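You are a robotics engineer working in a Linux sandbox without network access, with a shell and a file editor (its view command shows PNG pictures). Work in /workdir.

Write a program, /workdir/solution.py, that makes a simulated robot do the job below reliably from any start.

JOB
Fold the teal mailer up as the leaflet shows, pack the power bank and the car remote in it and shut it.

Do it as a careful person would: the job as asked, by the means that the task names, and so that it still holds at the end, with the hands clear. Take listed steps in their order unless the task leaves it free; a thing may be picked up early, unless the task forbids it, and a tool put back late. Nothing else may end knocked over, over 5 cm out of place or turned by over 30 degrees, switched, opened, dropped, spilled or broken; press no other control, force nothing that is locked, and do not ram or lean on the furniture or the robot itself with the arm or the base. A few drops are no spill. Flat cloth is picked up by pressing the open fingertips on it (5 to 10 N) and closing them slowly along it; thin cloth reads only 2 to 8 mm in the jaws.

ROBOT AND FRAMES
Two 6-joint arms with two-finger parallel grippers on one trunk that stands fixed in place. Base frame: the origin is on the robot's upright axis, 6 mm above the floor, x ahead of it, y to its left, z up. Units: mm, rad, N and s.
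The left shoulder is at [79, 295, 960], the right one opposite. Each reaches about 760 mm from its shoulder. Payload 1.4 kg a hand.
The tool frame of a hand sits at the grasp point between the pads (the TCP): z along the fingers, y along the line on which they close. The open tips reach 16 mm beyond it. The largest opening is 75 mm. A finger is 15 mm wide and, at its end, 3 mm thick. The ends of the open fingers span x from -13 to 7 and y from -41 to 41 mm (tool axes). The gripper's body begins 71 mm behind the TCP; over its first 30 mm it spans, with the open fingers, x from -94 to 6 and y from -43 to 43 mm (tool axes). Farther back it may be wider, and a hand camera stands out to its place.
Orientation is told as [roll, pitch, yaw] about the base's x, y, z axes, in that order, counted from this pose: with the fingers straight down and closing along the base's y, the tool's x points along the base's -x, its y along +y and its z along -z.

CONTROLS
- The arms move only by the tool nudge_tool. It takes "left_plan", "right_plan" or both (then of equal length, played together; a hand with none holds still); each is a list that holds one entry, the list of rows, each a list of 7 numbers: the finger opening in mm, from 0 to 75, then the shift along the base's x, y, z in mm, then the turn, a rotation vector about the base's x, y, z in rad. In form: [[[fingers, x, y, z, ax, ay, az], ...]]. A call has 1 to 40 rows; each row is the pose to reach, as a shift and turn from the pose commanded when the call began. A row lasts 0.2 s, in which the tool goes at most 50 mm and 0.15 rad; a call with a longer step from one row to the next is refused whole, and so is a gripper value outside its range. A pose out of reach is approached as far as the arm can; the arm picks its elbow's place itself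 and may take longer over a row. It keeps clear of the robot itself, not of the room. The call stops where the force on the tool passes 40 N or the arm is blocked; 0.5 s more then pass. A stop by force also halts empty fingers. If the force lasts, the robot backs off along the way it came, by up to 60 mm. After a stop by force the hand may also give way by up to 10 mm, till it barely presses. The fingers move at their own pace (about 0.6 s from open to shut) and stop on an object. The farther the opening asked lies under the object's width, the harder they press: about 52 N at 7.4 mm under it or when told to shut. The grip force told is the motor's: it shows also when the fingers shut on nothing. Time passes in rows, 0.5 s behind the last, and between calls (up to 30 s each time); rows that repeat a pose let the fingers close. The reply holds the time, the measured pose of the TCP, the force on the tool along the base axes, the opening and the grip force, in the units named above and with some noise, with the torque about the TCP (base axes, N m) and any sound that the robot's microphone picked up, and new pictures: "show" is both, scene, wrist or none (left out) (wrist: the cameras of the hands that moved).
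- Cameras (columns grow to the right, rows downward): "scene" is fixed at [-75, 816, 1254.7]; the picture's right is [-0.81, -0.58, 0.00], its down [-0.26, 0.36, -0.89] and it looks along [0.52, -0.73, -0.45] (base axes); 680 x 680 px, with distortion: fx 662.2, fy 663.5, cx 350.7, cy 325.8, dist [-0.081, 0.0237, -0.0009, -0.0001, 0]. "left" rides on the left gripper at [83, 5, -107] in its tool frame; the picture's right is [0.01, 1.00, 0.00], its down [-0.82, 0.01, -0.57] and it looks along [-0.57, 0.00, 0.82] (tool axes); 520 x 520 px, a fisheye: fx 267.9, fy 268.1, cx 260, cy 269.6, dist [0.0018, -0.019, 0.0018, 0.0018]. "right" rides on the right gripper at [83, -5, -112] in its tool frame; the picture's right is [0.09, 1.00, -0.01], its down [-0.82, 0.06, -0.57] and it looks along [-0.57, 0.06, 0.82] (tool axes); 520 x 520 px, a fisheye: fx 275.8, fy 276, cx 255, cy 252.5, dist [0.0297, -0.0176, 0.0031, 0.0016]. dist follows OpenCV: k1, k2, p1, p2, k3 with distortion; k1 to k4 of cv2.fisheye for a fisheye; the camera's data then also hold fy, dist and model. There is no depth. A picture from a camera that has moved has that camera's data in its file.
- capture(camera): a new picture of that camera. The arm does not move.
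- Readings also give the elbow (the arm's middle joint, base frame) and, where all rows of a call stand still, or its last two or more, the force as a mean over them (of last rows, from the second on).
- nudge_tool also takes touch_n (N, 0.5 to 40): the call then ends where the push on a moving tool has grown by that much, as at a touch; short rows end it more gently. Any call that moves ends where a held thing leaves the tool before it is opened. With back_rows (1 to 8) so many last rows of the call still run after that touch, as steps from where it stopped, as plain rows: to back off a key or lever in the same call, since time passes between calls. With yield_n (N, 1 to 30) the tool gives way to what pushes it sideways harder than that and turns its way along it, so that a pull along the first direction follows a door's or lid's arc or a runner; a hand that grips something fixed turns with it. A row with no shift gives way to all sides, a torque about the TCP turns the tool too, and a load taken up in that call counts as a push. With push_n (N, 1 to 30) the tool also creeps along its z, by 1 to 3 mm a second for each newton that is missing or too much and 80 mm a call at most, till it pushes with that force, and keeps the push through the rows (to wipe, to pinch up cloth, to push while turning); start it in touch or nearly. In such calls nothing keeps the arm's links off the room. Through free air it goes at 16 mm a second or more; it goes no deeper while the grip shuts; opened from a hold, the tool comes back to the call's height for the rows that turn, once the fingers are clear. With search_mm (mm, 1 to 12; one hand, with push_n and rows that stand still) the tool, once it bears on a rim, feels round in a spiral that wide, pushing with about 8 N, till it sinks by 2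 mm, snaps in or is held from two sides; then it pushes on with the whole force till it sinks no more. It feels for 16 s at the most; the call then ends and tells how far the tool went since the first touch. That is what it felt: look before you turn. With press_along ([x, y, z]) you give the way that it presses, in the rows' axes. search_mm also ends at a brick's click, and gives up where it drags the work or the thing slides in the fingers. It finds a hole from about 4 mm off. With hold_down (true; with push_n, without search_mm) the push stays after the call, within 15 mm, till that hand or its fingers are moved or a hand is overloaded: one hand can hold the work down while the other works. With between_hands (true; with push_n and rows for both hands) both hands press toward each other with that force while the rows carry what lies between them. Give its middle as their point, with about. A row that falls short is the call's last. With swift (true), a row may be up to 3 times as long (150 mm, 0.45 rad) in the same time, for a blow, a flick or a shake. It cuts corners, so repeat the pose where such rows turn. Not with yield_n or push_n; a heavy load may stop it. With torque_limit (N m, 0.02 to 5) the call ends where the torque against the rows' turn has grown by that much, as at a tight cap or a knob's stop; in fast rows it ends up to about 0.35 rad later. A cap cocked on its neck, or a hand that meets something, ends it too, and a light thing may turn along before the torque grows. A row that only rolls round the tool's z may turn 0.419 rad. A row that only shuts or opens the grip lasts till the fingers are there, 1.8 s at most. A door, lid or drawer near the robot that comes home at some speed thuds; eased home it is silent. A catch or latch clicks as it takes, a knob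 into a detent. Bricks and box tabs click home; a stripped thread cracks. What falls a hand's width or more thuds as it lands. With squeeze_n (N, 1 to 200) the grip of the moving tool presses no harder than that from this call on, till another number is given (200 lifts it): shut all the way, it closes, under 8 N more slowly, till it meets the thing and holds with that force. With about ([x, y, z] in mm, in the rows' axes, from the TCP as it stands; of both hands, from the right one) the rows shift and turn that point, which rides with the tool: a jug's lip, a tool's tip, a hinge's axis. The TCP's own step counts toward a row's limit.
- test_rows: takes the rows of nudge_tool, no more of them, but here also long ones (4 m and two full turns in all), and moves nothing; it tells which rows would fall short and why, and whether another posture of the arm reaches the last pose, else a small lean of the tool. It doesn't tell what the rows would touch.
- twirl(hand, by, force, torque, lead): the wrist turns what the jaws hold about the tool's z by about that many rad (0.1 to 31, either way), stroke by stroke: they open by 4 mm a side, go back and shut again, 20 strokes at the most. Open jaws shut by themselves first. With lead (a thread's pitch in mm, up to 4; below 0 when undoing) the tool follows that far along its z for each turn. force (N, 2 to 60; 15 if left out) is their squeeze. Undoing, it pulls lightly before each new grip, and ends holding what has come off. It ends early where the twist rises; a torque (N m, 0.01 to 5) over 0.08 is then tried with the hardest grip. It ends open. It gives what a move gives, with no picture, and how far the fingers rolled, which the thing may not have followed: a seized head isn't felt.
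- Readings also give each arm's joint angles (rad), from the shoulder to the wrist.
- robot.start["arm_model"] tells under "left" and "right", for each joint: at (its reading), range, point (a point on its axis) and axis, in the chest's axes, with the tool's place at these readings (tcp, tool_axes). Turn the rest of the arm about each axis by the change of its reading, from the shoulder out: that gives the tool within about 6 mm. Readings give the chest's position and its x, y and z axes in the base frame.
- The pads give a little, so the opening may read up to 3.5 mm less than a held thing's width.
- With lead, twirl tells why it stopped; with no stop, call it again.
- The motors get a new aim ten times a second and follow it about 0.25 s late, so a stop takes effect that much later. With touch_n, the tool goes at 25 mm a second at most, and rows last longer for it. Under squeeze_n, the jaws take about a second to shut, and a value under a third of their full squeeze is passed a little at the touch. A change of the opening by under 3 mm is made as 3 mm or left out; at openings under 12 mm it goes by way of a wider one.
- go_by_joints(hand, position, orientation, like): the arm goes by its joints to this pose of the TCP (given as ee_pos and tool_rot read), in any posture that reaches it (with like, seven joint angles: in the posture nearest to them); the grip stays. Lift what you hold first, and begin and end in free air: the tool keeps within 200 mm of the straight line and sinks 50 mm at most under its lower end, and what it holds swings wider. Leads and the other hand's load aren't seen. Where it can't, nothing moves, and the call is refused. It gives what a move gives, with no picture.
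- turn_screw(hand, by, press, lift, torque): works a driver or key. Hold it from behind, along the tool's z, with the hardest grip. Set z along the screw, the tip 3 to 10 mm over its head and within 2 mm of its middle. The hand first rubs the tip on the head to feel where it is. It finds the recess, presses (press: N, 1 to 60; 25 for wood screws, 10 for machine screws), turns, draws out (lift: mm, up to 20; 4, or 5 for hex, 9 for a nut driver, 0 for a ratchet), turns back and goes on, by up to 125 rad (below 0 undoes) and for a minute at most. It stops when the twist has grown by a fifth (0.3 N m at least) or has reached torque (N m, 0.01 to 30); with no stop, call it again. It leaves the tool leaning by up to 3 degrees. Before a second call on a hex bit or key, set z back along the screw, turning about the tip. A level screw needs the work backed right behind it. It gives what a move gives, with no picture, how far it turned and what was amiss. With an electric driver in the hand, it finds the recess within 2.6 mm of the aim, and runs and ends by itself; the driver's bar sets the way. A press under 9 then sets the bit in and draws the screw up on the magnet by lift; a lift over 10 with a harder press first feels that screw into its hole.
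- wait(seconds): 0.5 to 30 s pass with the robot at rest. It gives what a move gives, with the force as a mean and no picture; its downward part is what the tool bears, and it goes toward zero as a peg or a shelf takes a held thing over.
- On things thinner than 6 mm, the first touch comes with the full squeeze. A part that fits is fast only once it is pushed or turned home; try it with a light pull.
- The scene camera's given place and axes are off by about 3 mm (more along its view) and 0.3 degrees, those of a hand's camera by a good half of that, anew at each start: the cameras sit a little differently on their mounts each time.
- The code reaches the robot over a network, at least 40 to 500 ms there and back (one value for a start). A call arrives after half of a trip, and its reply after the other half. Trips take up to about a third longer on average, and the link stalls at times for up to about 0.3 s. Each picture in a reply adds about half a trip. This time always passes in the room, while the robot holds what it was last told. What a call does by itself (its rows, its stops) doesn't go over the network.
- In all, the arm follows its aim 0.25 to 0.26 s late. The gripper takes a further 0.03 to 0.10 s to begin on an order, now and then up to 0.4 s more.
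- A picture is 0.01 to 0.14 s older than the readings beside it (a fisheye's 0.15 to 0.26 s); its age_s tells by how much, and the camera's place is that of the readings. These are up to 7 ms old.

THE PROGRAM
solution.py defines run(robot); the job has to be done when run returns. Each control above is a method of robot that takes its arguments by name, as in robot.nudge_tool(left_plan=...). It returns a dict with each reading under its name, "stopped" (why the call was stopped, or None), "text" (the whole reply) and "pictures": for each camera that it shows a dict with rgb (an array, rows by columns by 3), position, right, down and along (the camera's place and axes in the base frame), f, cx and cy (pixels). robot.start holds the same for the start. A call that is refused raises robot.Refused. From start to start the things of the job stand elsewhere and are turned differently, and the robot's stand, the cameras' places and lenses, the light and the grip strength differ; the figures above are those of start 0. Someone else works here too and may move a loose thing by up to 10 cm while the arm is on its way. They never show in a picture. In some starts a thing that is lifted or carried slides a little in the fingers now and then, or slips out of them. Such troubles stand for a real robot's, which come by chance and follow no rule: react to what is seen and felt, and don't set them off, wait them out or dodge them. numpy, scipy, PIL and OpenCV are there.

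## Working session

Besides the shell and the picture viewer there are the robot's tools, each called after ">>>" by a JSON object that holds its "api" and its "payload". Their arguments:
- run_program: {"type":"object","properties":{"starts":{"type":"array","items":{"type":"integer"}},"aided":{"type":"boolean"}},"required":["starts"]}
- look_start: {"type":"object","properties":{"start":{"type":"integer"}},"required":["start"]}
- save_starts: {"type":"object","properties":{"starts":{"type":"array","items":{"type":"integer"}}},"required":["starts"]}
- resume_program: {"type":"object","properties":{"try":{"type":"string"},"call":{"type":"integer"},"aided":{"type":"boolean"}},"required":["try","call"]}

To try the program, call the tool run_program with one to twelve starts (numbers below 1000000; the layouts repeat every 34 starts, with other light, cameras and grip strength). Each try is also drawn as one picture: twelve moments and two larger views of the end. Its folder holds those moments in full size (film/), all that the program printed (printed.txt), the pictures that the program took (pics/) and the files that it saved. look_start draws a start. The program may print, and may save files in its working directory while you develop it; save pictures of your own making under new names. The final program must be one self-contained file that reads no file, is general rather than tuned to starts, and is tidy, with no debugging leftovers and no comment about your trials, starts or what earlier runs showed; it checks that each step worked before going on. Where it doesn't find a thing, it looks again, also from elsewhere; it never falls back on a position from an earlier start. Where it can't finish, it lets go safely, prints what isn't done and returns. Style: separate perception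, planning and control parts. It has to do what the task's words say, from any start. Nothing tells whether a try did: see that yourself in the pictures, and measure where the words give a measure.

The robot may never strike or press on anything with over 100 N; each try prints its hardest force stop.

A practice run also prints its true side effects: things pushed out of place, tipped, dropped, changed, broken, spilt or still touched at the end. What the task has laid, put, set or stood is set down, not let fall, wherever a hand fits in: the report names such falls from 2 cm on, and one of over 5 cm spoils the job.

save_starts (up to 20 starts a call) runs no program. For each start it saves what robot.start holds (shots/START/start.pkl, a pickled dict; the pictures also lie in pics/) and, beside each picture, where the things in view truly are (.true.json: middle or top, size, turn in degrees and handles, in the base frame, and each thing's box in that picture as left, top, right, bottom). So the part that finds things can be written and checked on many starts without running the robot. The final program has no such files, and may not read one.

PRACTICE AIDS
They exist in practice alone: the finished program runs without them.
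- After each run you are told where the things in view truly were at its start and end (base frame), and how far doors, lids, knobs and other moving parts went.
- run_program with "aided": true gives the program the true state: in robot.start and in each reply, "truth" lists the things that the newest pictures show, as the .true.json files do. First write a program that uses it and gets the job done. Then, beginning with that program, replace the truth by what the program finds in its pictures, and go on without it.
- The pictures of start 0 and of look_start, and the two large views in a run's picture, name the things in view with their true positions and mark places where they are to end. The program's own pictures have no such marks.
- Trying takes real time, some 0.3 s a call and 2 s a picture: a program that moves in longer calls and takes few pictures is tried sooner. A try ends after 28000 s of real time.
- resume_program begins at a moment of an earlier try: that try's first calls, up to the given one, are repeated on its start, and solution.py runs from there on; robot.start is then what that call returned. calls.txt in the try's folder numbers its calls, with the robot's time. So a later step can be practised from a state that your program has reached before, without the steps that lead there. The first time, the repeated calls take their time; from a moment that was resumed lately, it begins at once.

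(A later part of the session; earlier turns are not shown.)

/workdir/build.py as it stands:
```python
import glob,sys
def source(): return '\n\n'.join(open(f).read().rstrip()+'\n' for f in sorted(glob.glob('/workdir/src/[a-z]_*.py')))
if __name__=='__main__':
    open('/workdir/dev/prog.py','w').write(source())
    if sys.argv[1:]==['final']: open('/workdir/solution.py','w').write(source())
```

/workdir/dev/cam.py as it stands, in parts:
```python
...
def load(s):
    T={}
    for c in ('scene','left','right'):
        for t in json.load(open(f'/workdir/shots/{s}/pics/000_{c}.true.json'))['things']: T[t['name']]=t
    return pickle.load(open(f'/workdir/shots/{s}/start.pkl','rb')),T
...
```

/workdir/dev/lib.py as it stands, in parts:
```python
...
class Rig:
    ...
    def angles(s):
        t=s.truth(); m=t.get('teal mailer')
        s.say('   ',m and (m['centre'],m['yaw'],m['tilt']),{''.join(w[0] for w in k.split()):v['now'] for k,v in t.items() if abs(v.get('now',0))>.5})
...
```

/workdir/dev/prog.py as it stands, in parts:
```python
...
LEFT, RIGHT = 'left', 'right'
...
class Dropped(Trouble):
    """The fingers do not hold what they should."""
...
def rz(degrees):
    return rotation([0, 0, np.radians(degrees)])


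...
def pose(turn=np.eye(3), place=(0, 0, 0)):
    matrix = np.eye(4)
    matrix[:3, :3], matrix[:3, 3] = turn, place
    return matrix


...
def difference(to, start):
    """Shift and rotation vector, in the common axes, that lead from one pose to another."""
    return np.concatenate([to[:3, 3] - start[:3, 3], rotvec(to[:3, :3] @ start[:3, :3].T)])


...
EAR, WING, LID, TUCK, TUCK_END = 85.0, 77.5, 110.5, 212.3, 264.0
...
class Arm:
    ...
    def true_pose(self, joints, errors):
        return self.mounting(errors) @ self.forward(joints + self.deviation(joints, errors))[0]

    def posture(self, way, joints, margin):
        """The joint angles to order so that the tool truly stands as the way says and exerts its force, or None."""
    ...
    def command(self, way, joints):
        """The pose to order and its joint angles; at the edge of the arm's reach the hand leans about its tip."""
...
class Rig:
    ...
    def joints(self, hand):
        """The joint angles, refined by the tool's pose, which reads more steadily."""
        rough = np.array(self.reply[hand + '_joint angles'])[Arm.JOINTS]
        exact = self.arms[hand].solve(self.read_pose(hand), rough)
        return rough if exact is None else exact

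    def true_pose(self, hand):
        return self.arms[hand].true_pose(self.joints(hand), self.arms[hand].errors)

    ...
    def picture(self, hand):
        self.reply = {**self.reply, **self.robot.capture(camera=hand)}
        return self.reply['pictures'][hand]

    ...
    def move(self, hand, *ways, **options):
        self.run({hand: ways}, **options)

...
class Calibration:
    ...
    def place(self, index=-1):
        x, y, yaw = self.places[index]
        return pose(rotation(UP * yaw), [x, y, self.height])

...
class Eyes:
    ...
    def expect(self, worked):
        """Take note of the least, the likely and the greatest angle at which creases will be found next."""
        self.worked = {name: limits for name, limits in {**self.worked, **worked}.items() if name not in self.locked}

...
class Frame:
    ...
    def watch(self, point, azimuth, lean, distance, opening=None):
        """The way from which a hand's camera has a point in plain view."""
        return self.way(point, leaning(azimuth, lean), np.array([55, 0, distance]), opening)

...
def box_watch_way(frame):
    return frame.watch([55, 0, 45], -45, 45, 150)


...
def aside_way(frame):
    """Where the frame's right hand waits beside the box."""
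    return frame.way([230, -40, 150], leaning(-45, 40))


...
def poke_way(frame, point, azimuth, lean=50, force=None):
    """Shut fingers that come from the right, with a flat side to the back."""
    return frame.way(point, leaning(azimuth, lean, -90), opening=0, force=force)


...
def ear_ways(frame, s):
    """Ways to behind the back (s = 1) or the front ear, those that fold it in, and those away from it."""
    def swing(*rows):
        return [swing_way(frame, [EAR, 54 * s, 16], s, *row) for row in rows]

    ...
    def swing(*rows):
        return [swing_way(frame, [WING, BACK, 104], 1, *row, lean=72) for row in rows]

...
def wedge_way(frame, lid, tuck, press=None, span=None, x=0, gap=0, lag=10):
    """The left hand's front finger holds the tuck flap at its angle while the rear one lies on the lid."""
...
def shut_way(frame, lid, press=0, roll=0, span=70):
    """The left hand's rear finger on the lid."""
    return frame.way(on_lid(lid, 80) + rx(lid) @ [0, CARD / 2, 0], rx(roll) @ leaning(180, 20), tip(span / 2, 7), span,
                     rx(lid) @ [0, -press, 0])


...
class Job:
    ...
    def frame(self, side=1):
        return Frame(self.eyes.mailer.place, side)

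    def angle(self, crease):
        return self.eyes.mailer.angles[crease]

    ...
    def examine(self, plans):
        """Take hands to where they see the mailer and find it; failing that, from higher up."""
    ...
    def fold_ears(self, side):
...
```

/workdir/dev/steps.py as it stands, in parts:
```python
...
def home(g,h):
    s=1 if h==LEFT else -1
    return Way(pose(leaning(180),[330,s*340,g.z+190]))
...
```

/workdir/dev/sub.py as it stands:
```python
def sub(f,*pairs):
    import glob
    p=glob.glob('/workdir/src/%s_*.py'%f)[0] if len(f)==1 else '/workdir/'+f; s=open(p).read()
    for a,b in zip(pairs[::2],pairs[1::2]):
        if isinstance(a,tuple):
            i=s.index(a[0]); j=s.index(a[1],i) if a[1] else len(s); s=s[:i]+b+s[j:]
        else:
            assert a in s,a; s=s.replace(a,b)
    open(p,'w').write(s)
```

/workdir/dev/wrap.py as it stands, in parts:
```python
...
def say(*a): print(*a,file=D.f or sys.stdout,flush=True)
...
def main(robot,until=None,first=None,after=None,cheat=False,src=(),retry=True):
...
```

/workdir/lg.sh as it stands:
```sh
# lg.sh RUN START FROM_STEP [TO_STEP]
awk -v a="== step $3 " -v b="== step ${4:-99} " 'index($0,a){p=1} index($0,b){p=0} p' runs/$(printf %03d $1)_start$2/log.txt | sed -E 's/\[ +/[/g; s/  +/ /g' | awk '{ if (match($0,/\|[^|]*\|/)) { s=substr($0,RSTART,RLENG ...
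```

```bash
cd /workdir && bash lg.sh 86 220 9 10 | grep -E "tuck|lid=" | cut -c1-150; ls runs/086_start220/film; python3 - <<'E'
import sys; sys.path.insert(0,'/workdir/dev')
from wrap import *
for d in ('086_start220','086_start78','085_start6','085_start12'):
    job=pickle.load(open(glob.glob('/workdir/runs/%s/state_11_*'%d)[0],'rb')); n=job[2]; ang=job[3]; job=job[0]
    print(d,{k:(round(job.eyes.mailer.angles[k]),ang[k]) for k in ('back','lid','tuck')}, (job.eyes.fix@pose(rz(-90),[450,0,745]))[:3,3], job.eyes.mailer.place[:3,3])
    fr=job.frame(); w=partial(wedge_way,fr); start=np.clip(job.angle('lid'),0,90); q=job.rig.joints(LEFT); a=job.rig.arms[LEFT]
    for way in (w(start, 65, 0, 50, -170, 25, 0), w(start, 65, 0, 50, 0, 20, 0),w(start - 2, 68, 0, 50, lag=0),w(start, 85, 4, 48), w(start + 2, 105, 6, 42), w(start + 5, 124, 8),w(30,124),w(68,124)):
        ok=a.posture(way,q,.02) is not None; P,q=a.command(way,q); print('   ',ok,np.degrees(q).round(),np.degrees(difference(a.true_pose(q,a.errors),way.pose)[3:]).round())
print(np.degrees(a.limits).T)
E
```

```text
 SEEN 0s [464.3 -0.8] -93.4 tuck=4(13)
327 fold_flaps+9 l e[-3 -2 -2] F[0 1 0] o2/53 |454 7 y-92|lid=0
330 fold_against+11 r e[2 -2 -2] F[-1 8 1] o44/0 l e[-3 -1 -4] F[-1 -3 2] o2/53 tuck=23
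331 fold_against+11 r e[2 -1 -2] F[-1 6 3] o44/0 l e[-4 -1 -4] F[-2 -6 6] o2/53 tuck=44
332 fold_against+11 r e[3 -1 -4] F[0 4 4] o44/0 l e[-3 -1 -4] F[-2 -6 5] o2/52 |454 7 y-93|tuck=72
333 fold_against+11 r e[2 1 -3] F[0 2 5] o45/0 l e[-3 -1 -4] F[-1 -5 3] o2/53 tuck=94
334 fold_against+11 r e[1 5 0] F[0 -1 5] o45/0 l e[-2 -2 -3] F[-1 3 7] o2/53 tuck=114
335 fold_against+11 r e[1 8 0] F[0 0 4] o45/0 l e[-2 -2 -3] F[-1 3 5] o2/53 |455 7 y-93|tuck=137
336 fold_against+12 r e[1 1 1] F[-1 -4 -1] o45/0 l e[-3 -2 -3] F[-3 2 6] o2/53 tuck=71
 SEEN 0s [465.8 0.8] -93.4 tuck=72(71)
366 fold_flaps+26 r e[1 -1 -2] F[0 0 0] o36/0 |459 8 y-95|rw=137 lid=-2
00_0s.png
01_36s.png
02_62s.png
03_98s.png
04_140s.png
05_176s.png
06_261s.png
07_328s.png
08_459s.png
09_634s.png
10_705s.png
11_821s.png
086_start220 {'back': (91, 90.3), 'lid': (-3, -2.6), 'tuck': (73, 71.0)} [458.4  -6.9 744.8] [469.4  -0.2 747.9]
    False [  2.  48.  48.  81.  38. -96.] [ -3. -10.   0.]
    False [ 22.  58.  30.  74.  43. -67.] [-1. -2.  0.]
    True [ 22.  63.  25.  78.  43. -67.] [-0. -0.  0.]
    False [ 21.  66.  23.  81.  41. -67.] [-0. -4.  0.]
    True [ 22.  69.  20.  84.  45. -67.] [ 3. -1. -0.]
    True [ 23.  58.  44.  69.  48. -67.] [ 3. -0.  0.]
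    True [ 32.  30.  96.  27.  68. -64.] [2. 3. 1.]
    True [ 47.  33. 135. -41. 101. -70.] [ 2.  3. -0.]
086_start78 {'back': (91, 89.9), 'lid': (-1, -0.8), 'tuck': (71, 69.6)} [455.5   1.4 747.7] [467.3   9.  745.7]
    True [  3.  50.  45.  85.  40. -93.] [-0. -0.  0.]
    True [ 22.  50.  47.  61.  44. -64.] [-0. -0.  0.]
    True [ 22.  50.  51.  58.  43. -64.] [-0. -0.  0.]
    True [ 22.  59.  38.  69.  42. -64.] [ 2. -1.  0.]
    True [ 23.  54.  50.  61.  44. -64.] [ 3. -1.  0.]
    True [ 23.  50.  60.  54.  48. -64.] [ 4. -0.  0.]
    True [ 34.  28. 100.  20.  70. -62.] [2. 3. 0.]
    True [ 50.  33. 135. -44. 106. -68.] [ 2.  3. -0.]
085_start6 {'back': (91, 89.9), 'lid': (-3, -0.9), 'tuck': (72, 72.0)} [441.5   0.7 747.5] [488.5   6.5 743.4]
    False [  2.  55.  37.  81.  38. -97.] [ -3. -10.   0.]
    False [ 21.  61.  26.  68.  42. -67.] [-2. -3.  0.]
    False [ 21.  69.  14.  77.  41. -67.] [-1. -2.  0.]
    False [ 21.  66.  25.  72.  40. -68.] [-2. -6.  0.]
    False [ 21.  64.  31.  70.  43. -68.] [ 1. -4.  0.]
    True [ 22.  65.  31.  70.  47. -67.] [ 3. -1.  0.]
    True [ 31.  33.  92.  23.  67. -64.] [2. 3. 1.]
    True [ 45.  35. 132. -47.  99. -70.] [ 2.  3. -0.]
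085_start12 {'back': (90, 89.9), 'lid': (-1, -0.7), 'tuck': (72, 69.7)} [440.4   0.5 748.2] [461.8   7.2 746.2]
    False [  3.  51.  43.  82.  40. -94.] [-1. -4.  0.]
    True [ 23.  53.  41.  63.  43. -64.] [-0. -0.  0.]
    True [ 23.  52.  46.  61.  43. -64.] [-0. -0.  0.]
    True [ 22.  64.  28.  75.  42. -64.] [ 2. -1. -0.]
    True [ 23.  56.  45.  64.  44. -64.] [ 3. -1.  0.]
    True [ 24.  51.  56.  56.  48. -64.] [ 3. -1.  0.]
    True [ 33.  27. 101.  18.  68. -61.] [2. 3. 1.]
    True [ 49.  31. 138. -50. 102. -66.] [ 2.  3. -0.]
[[-148.  -88.    2.  -88.    2. -118.]
 [ 173.  118.  175.   88.  178.  118.]]
```

```bash
cd /workdir && ls runs/086_start220/state_11* runs/086_start149/state_7*; python3 - <<'E'
import sys; sys.path.insert(0,'dev')
from sub import sub
sub('g',('    def fold_ears(self, side):','    def raise_side'),'''    def fold_ears(self, side):
        hand = self.frame(side).right
        for s, ear in ((1, hand + ' back ear'), (-1, hand + ' front ear')):
            for _ in attempts(lambda: self.angle(ear) > 60, 3, 'the %s does not stay in' % ear, at_least=1):
                frame = self.frame(side)
                behind, fold, away = ear_ways(frame, s)
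                self.eyes.expect({'back': (55, 82, 100), ear: (-50, 88, 115)})
                self.rig.move(hand, *behind)
                self.rig.move(hand, *fold, speed=12, dwell=15)
                self.rig.move(hand, *away)
                self.examine({hand: [box_watch_way(frame)]})

''',
'''could not be raised' % hand):
''','''could not be raised' % hand):
            self.fold_ears(side)
''',
'self.fold_ears, self.raise_side','self.raise_side',
'''def attempts(done, count, failure):''','''def attempts(done, count, failure, at_least=0):''',
'''        if done():
            return
        yield''','''        if number >= at_least and done():
            return
        yield''')
E
python3 build.py; cat > solution.py <<'E'
import sys,os; sys.path.insert(0,'/workdir/dev')
from wrap import *
def probe(job):
    rig, frame, start = job.rig, job.frame(), 0
    wedge = partial(wedge_way, frame)
    rig.move(RIGHT, frame.watch([40,20,140],-10,75,130))
    rig.move(LEFT, wedge(start, 65, 0, 50, -170, 25, 0), wedge(start, 65, 0, 50, 0, 20, 0), wedge(start - 2, 68, 0, 50, lag=0))
    rig.picture(RIGHT); say(np.degrees(rig.joints(LEFT)))
    for w in wedge(start, 85, 4, 48), wedge(start + 2, 105, 6, 42), wedge(start + 5, 124, 8):
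        rig.move(LEFT, w, speed=8); rig.picture(RIGHT); say(np.degrees(rig.joints(LEFT)))
def run(robot):
    if os.getcwd().endswith('220'): main(robot,first=99,after=probe,src=[86])
    else: main(robot,src=[86],until=7)
E
```

```text
runs/086_start149/state_7_243_478.5.pkl
runs/086_start220/state_11_376_702.4.pkl
```

>>> {"api": "resume_program", "payload": {"try": "runs/086_start220", "call": 376, "aided": true}}

```text
start 220: the program ran to its end; ended at 713 s after 9 calls; force stops 0; side effects: post box lid is still touched; picture: runs/087_start220/film.png
truly, at the start (base frame, mm): teal mailer middle [490.0, 34.0, 748.0], turned 46.0 degrees; power bank middle [471.0, -195.0, 754.0], turned 57.0 degrees; teal mailer inside top [487.0, 37.0, 749.0], turned 46.0 degrees; car remote middle [646.0, 318.0, 755.0], turned -163.0 degrees; teal mailer tuck flap middle [319.0, 199.0, 748.0], turned to -0.0 degrees (shut 90.0, open 0.0); teal mailer right lid wing middle [442.0, 217.0, 748.0], turned to 0.0 degrees (shut 90.0, open 0.0); teal mailer left inner wall middle [364.0, -97.0, 748.0], turned to 0.0 degrees (shut 90.0, open 0.0)
truly, at the end (base frame, mm): teal mailer middle [439.0, 11.0, 748.0], turned -91.0 degrees; power bank middle [452.0, -6.0, 757.0], turned 92.0 degrees; teal mailer inside top [443.0, 11.0, 749.0], turned -91.0 degrees; car remote middle [443.0, 62.0, 758.0], turned 180.0 degrees; teal mailer lid middle [481.0, 11.0, 856.0], turned to 8.0 degrees (shut 90.0, open 0.0); teal mailer tuck flap middle [448.0, 11.0, 910.0], turned to 70.9 degrees (shut 90.0, open 0.0); teal mailer left lid wing middle [462.0, 88.0, 853.0], turned to 91.2 degrees (shut 90.0, open 0.0); teal mailer right lid wing middle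 [459.0, -65.0, 853.0], turned to 91.5 degrees (shut 90.0, open 0.0); teal mailer back wall middle [490.0, 11.0, 777.0], turned to 91.3 degrees (shut 90.0, open 0.0); teal mailer left wall top middle [440.0, 97.0, 806.0], turned to 80.9 degrees (shut 90.0, open 0.0); teal mailer right wall top middle [437.0, -74.0, 806.0], turned to 83.5 degrees (shut 90.0, open 0.0); teal mailer left inner wall middle [440.0, 93.0, 778.0], turned to 98.3 degrees (shut 90.0, open 0.0); teal mailer left outer wall middle [440.0, 100.0, 777.0], turned to 89.6 degrees (shut 90.0, open 0.0); teal mailer right inner wall middle [437.0, -70.0, 778.0], turned to 95.7 degrees (shut 90.0, open 0.0); teal mailer front wall middle [386.0, 12.0, 776.0], turned to 89.5 degrees (shut 90.0, open 0.0); teal mailer right outer wall middle [437.0, -77.0, 777.0], turned to 89.6 degrees (shut 90.0, open 0.0)
truly, parts that move: teal mailer tuck flap turns from 90 (shut) to 0 (open) degrees: -0 at the start, -0 to 137.4 on the way, 70.9 at the end; teal mailer right lid wing turns from 90 (shut) to 0 (open) degrees: 0 at the start, -12.9 to 172 on the way, 91.5 at the end; teal mailer left inner wall turns from 90 (shut) to 0 (open) degrees: 0 at the start, 0 to 108.6 on the way, 98.3 at the end; teal mailer lid turns from 90 (shut) to 0 (open) degrees: -0 at the start, -16 to 9.9 on the way, 8 at the end; teal mailer right back ear turns from 90 (shut) to 0 (open) degrees: 0 at the start, -49.3 to 157.5 on the way, 89.5 at the end; teal mailer left lid wing turns from 90 (shut) to 0 (open) degrees: 0 at the start, -12.9 to 155.9 on the way, 91.2 at the end; teal mailer left wall top turns from 90 (shut) to 0 (open) degrees: 0 at the start, 0 to 99.1 on the way, 80.9 at the end; teal mailer back wall turns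 from 90 (shut) to 0 (open) degrees: -0 at the start, -0 to 153.6 on the way, 91.3 at the end
```

>>> {"api": "resume_program", "payload": {"try": "runs/086_start149", "call": 243, "aided": true}}

```text
start 149: the program ran to its end; ended at 582 s after 49 calls; force stops 0; side effects: none; picture: runs/088_start149/film.png
truly, at the start (base frame, mm): teal mailer middle [456.0, -25.0, 737.0], turned -51.0 degrees; power bank middle [532.0, -329.0, 744.0], turned 23.0 degrees; teal mailer inside top [459.0, -22.0, 739.0], turned -51.0 degrees; car remote middle [450.0, 233.0, 744.0], turned -4.0 degrees; teal mailer left inner wall middle [343.0, 117.0, 737.0], turned to 0.0 degrees (shut 90.0, open 0.0); teal mailer left lid wing middle [522.0, 153.0, 737.0], turned to 0.0 degrees (shut 90.0, open 0.0)
truly, at the end (base frame, mm): teal mailer middle [440.0, 17.0, 737.0], turned -89.0 degrees; power bank middle [532.0, -329.0, 744.0], turned 23.0 degrees; teal mailer inside top [444.0, 17.0, 739.0], turned -89.0 degrees; car remote middle [474.0, 335.0, 744.0], turned 5.0 degrees; teal mailer right lid wing middle [492.0, -80.0, 847.0], turned to 7.8 degrees (shut 90.0, open 0.0); teal mailer left lid wing middle [491.0, 116.0, 847.0], turned to 1.3 degrees (shut 90.0, open 0.0); teal mailer tuck flap middle [488.0, 18.0, 922.0], turned to 12.4 degrees (shut 90.0, open 0.0); teal mailer left wall top middle [438.0, 102.0, 796.0], turned to 81.6 degrees (shut 90.0, open 0.0); teal mailer right wall top middle [441.0, -68.0, 796.0], turned to 80.7 degrees (shut 90.0, open 0.0); teal mailer lid middle [493.0, 18.0, 846.0], turned to 0.1 degrees (shut 90.0, open 0.0); teal mailer left inner wall middle [438.0, 98.0, 768.0], turned to 97.6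 degrees (shut 90.0, open 0.0); teal mailer right inner wall middle [441.0, -64.0, 768.0], turned to 98.5 degrees (shut 90.0, open 0.0); teal mailer left outer wall middle [438.0, 106.0, 767.0], turned to 89.6 degrees (shut 90.0, open 0.0); teal mailer right outer wall middle [441.0, -71.0, 767.0], turned to 89.6 degrees (shut 90.0, open 0.0); teal mailer front wall middle [387.0, 16.0, 766.0], turned to 89.5 degrees (shut 90.0, open 0.0); teal mailer back wall middle [492.0, 18.0, 766.0], turned to 89.6 degrees (shut 90.0, open 0.0)
truly, parts that move: teal mailer left inner wall turns from 90 (shut) to 0 (open) degrees: 0 at the start, 0 to 102.9 on the way, 97.6 at the end; teal mailer left lid wing turns from 90 (shut) to 0 (open) degrees: 0 at the start, -8.7 to 3 on the way, 1.3 at the end; teal mailer right front ear turns from 90 (shut) to 0 (open) degrees: -0 at the start, -64.4 to 163.3 on the way, 89.5 at the end; teal mailer left wall top turns from 90 (shut) to 0 (open) degrees: 0 at the start, 0 to 98.2 on the way, 81.6 at the end; teal mailer left back ear turns from 90 (shut) to 0 (open) degrees: 0 at the start, -40.4 to 162.1 on the way, 89.5 at the end; teal mailer front wall turns from 90 (shut) to 0 (open) degrees: 0 at the start, 0 to 158.2 on the way, 89.5 at the end; teal mailer left outer wall turns from 90 (shut) to 0 (open) degrees: -0 at the start, -0 to 90.5 on the way, 89.6 at the end; teal mailer right inner wall turns from 90 (shut) to 0 (open) degrees: 0 at the start, 0 to 111.1 on the way, 98.5 at the end
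```

```bash
cd /workdir; cut -c1-150 runs/087_start220/log.txt; bash lg.sh 88 149 7 | grep -E "fold_ears|raise_side|SEEN|==|click" | cut -c1-140; python3 -c "
import cv2,glob,numpy as np
cv2.imwrite('/tmp/a.png',np.hstack([cv2.imread(f)[:400,60:460] for f in sorted(glob.glob('runs/087_start220/pics/*right.png'))[-4:]]))"
```

```text
377 probe+3 r e[1 1 1] F[ 0 -2  0] o0/41 |459 8 y-95|tuck=71 rw=92 li=98 lid=-3 rbe=90 lw=91 lt=81 back=90 lfe=90 lo=90 lbe=90 ro=90 ri=96 rt=84 rfe=9
378 probe+4 l e[-1  0 -1] F[ 1  4 -1] o50/0 |459 8 y-95|
[ 22.   63.1  25.1  78.5  43.  -66.7]
380 probe+7 l e[-1  1 -2] F[1 1 5] o48/0 |459 8 y-95|tuck=76 lid=10
[ 21.4  67.1  21.4  81.8  39.9 -67.1]
382 probe+7 l e[ -7   6 -11] F[ 0 -2  1] o42/0 |450 9 y-94|tuck=71 lid=6
[ 22.1  70.1  18.   84.3  44.5 -67.4]
384 probe+7 l e[-11   3 -14] F[1 0 0] o32/0 |439 11 y-91|lid=8
[ 22.9  58.3  43.5  69.1  47.8 -67. ]
== DONE
cpu 1 {'tuck': 71, 'rw': 92, 'li': 98, 'lid': 8, 'rbe': 90, 'lw': 91, 'lt': 81, 'back': 91, 'lfe': 90, 'lo': 90, 'lbe': 90, 'ro': 90, 'ri': 96, 'rt': 
== step 7 fold the second side wall
249 fold_ears+7 r e[1 -1 1] F[-1 1 1] o0/39 
250 fold_ears+8 r e[-1 2 1] F[1 -3 1] o0/38 rfe=82 rbe=166
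251 fold_ears+9 r e[2 0 -3] F[0 -1 0] o0/39 |438 -3 y-90 t1|rfe=80 rbe=95
252 fold_ears+10 r e[1 -1 0] F[-1 1 -1] o0/40 
 SEEN 0s [451.4 1.1] -88.8 back=89(88) rbe=93(95)
254 fold_ears+7 r e[2 -2 -3] F[0 -1 1] o0/39 
255 fold_ears+8 r e[9 3 -1] F[11 0 4] o0/39 |445 7 y-84|rfe=163
256 fold_ears+9 r e[2 -3 -3] F[0 -1 -1] o0/39 |442 3 y-87|rfe=95
257 fold_ears+10 r e[0 1 -2] F[0 1 -1] o0/39 rw=8
 SEEN 0s [455.6 7.2] -86.2 back=89(88) rfe=88(95) rw=-3(8)
259 raise_side+7 l e[-2 -1 -3] F[1 1 -2] o2/51 r e[2 -1 -1] F[0 0 1] o0/39 |442 7 y-87 t5|
260 raise_side+8 r e[2 -1 -2] F[2 3 -2] o0/39 
261 raise_side+9 l e[-5 -3 -2] F[-6 -2 10] o2/51 r e[4 0 -3] F[2 3 -2] o0/39 |443 10 y-86|ri=6 rt=6 ro=9
262 raise_side+10 r e[-2 -1 1] F[2 -2 0] o0/39 ri=3 ro=91
263 raise_side+11 r e[-1 1 -2] F[0 0 -1] o0/39 ri=1 rt=1
264 raise_side+12 r e[4 -1 -3] F[1 2 0] o0/39 |443 9 y-86|
 SEEN 0s [456. 14.2] -85.5 back=89(88) ro=41(91) rw=-2(8)
 > 282 heard: click, click
 SEEN 0s [455.6 14.1] -86.1 rw=-2(8)
 SEEN 0s [451. 18.2] -89.6 rw=0(8)
== DONE
```

View /tmp/a.png

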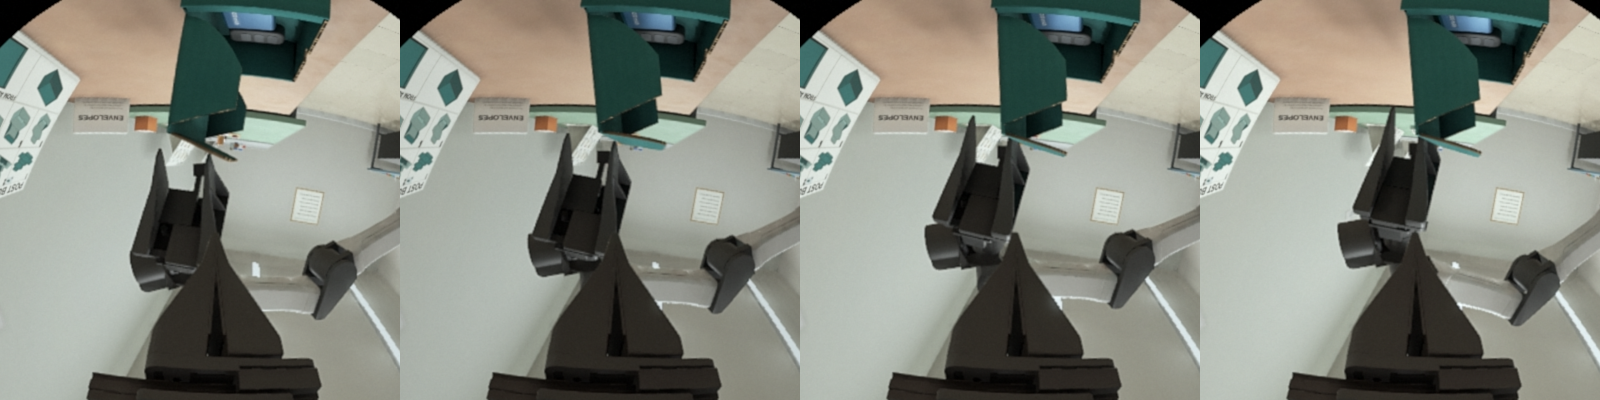

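```bash
cd /workdir && python3 - <<'E'
import sys; sys.path.insert(0,'dev')
from sub import sub
sub('f','[EAR, 54 * s, 16]','[EAR, 54 * s, 21 - 5 * s]',
'''(115, -10, 36, 2), (140, -5, 34, 2), (155, 0, 34, 2)),
            [*swing((130, 0, 34), (95, 0, 34), (60, 0, 34)), poke_way(frame, [170, -20, 50], 0)])''',
'''(115, -15, 35, 2), (140, -10, 34, 2), (155, -5, 34, 2)),
            [*swing((130, -10, 32), (95, -10, 32), (60, -10, 34)), poke_way(frame, [170, -30, 50], -10)])''')
sub('g',('    def shut(self):','        rig.move(LEFT, *[shut_way(frame, *row)'),'''    def catch_tuck(self):
        """Take the lid and its tuck flap between the left hand's fingers; the lid tips forward as the flap is pressed."""
        frame, lid = self.frame(), max(0, self.angle('lid'))
        wedge = partial(wedge_way, frame)
        self.eyes.expect({'lid': (-10, lid + 5, 90), 'tuck': (40, 130, 145)})
        self.rig.move(LEFT, wedge(lid, 65, 0, 50, -170, 25, 0), wedge(lid, 65, 0, 50, 0, 20, 0), wedge(lid - 1, 68, 0, 50, lag=0))
        self.rig.move(LEFT, *[wedge(lid + more, *row) for more, *row in (
            (6, 77, 2.5, 50), (10, 88, 4, 48), (9, 105, 6, 42), (7, 124, 8))], speed=6, dwell=1)
        self.examine({RIGHT: [box_watch_way(frame)]})
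        self.eyes.expect({'lid': (-10, 90, 93), 'tuck': (-40, 88, 110)})
        if self.angle('tuck') < 100:
            raise Dropped('the tuck flap slipped away')

    def shut(self):
        """Bring the lid down with the tuck flap held in, then press it home."""
        rig, wide_open = self.rig, self.angle('lid') < 68
        if wide_open:
            self.catch_tuck()
        frame = self.frame()
        self.eyes.expect({'lid': (-10, 90, 93), 'tuck': (-40, 88, 110)})
        rig.move(RIGHT, aside_way(frame))
        if wide_open:
            rig.move(LEFT, *[wedge_way(frame, lid, 124) for lid in np.linspace(min(68, self.angle('lid') + 10), 68, 5)], speed=6)
            rig.move(LEFT, shut_way(frame, 70, 3, 35, 45), shut_way(frame, 74, 3), speed=8)
        else:
            rig.move(LEFT, shut_way(frame, 20), shut_way(frame, 60))
''')
E
python3 build.py; NF=1 python3 dev/mock.py 0 420 1 | tail -5;  NF=1 python3 dev/mock.py 0 480 -1 | tail -5; cat > solution.py <<'E'
import sys,os; sys.path.insert(0,'/workdir/dev')
from wrap import *
def run(robot):
    if os.getcwd().endswith('220'): main(robot,src=[86])
    else: main(robot,src=[86],until=7)
E
```

```text
calls 258 time 629 reach_for+16 leant 2; fold_front+13 hands near -25; fold_back+10 hands near -26; fold_back+13 hands near -29
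calls 262 time 640 reach_for+16 leant 2; lay_crosswise+9 leant 4; lay_crosswise+10 leant 2; lift_flap+14 leant 2; fold_front+13 hands near -25; fold_back+10 hands near -26; fold_back+13 hands near -29; right_back+5 leant 4; look_into_box+4 leant 2; fold_against+9 leant 4
```

```bash
cd /workdir && cat solution.py && ls runs | tail -5 && wc -l src/*.py
```

```text
import sys,os; sys.path.insert(0,'/workdir/dev')
from wrap import *
def run(robot):
    if os.getcwd().endswith('220'): main(robot,src=[86])
    else: main(robot,src=[86],until=7)
086_start289
086_start43
086_start78
087_start220
088_start149
  127 src/a_geometry.py
  152 src/b_shapes.py
  198 src/c_control.py
  388 src/d_perception.py
   91 src/e_eyes.py
  386 src/f_planning.py
  582 src/g_job.py
 1924 total
```

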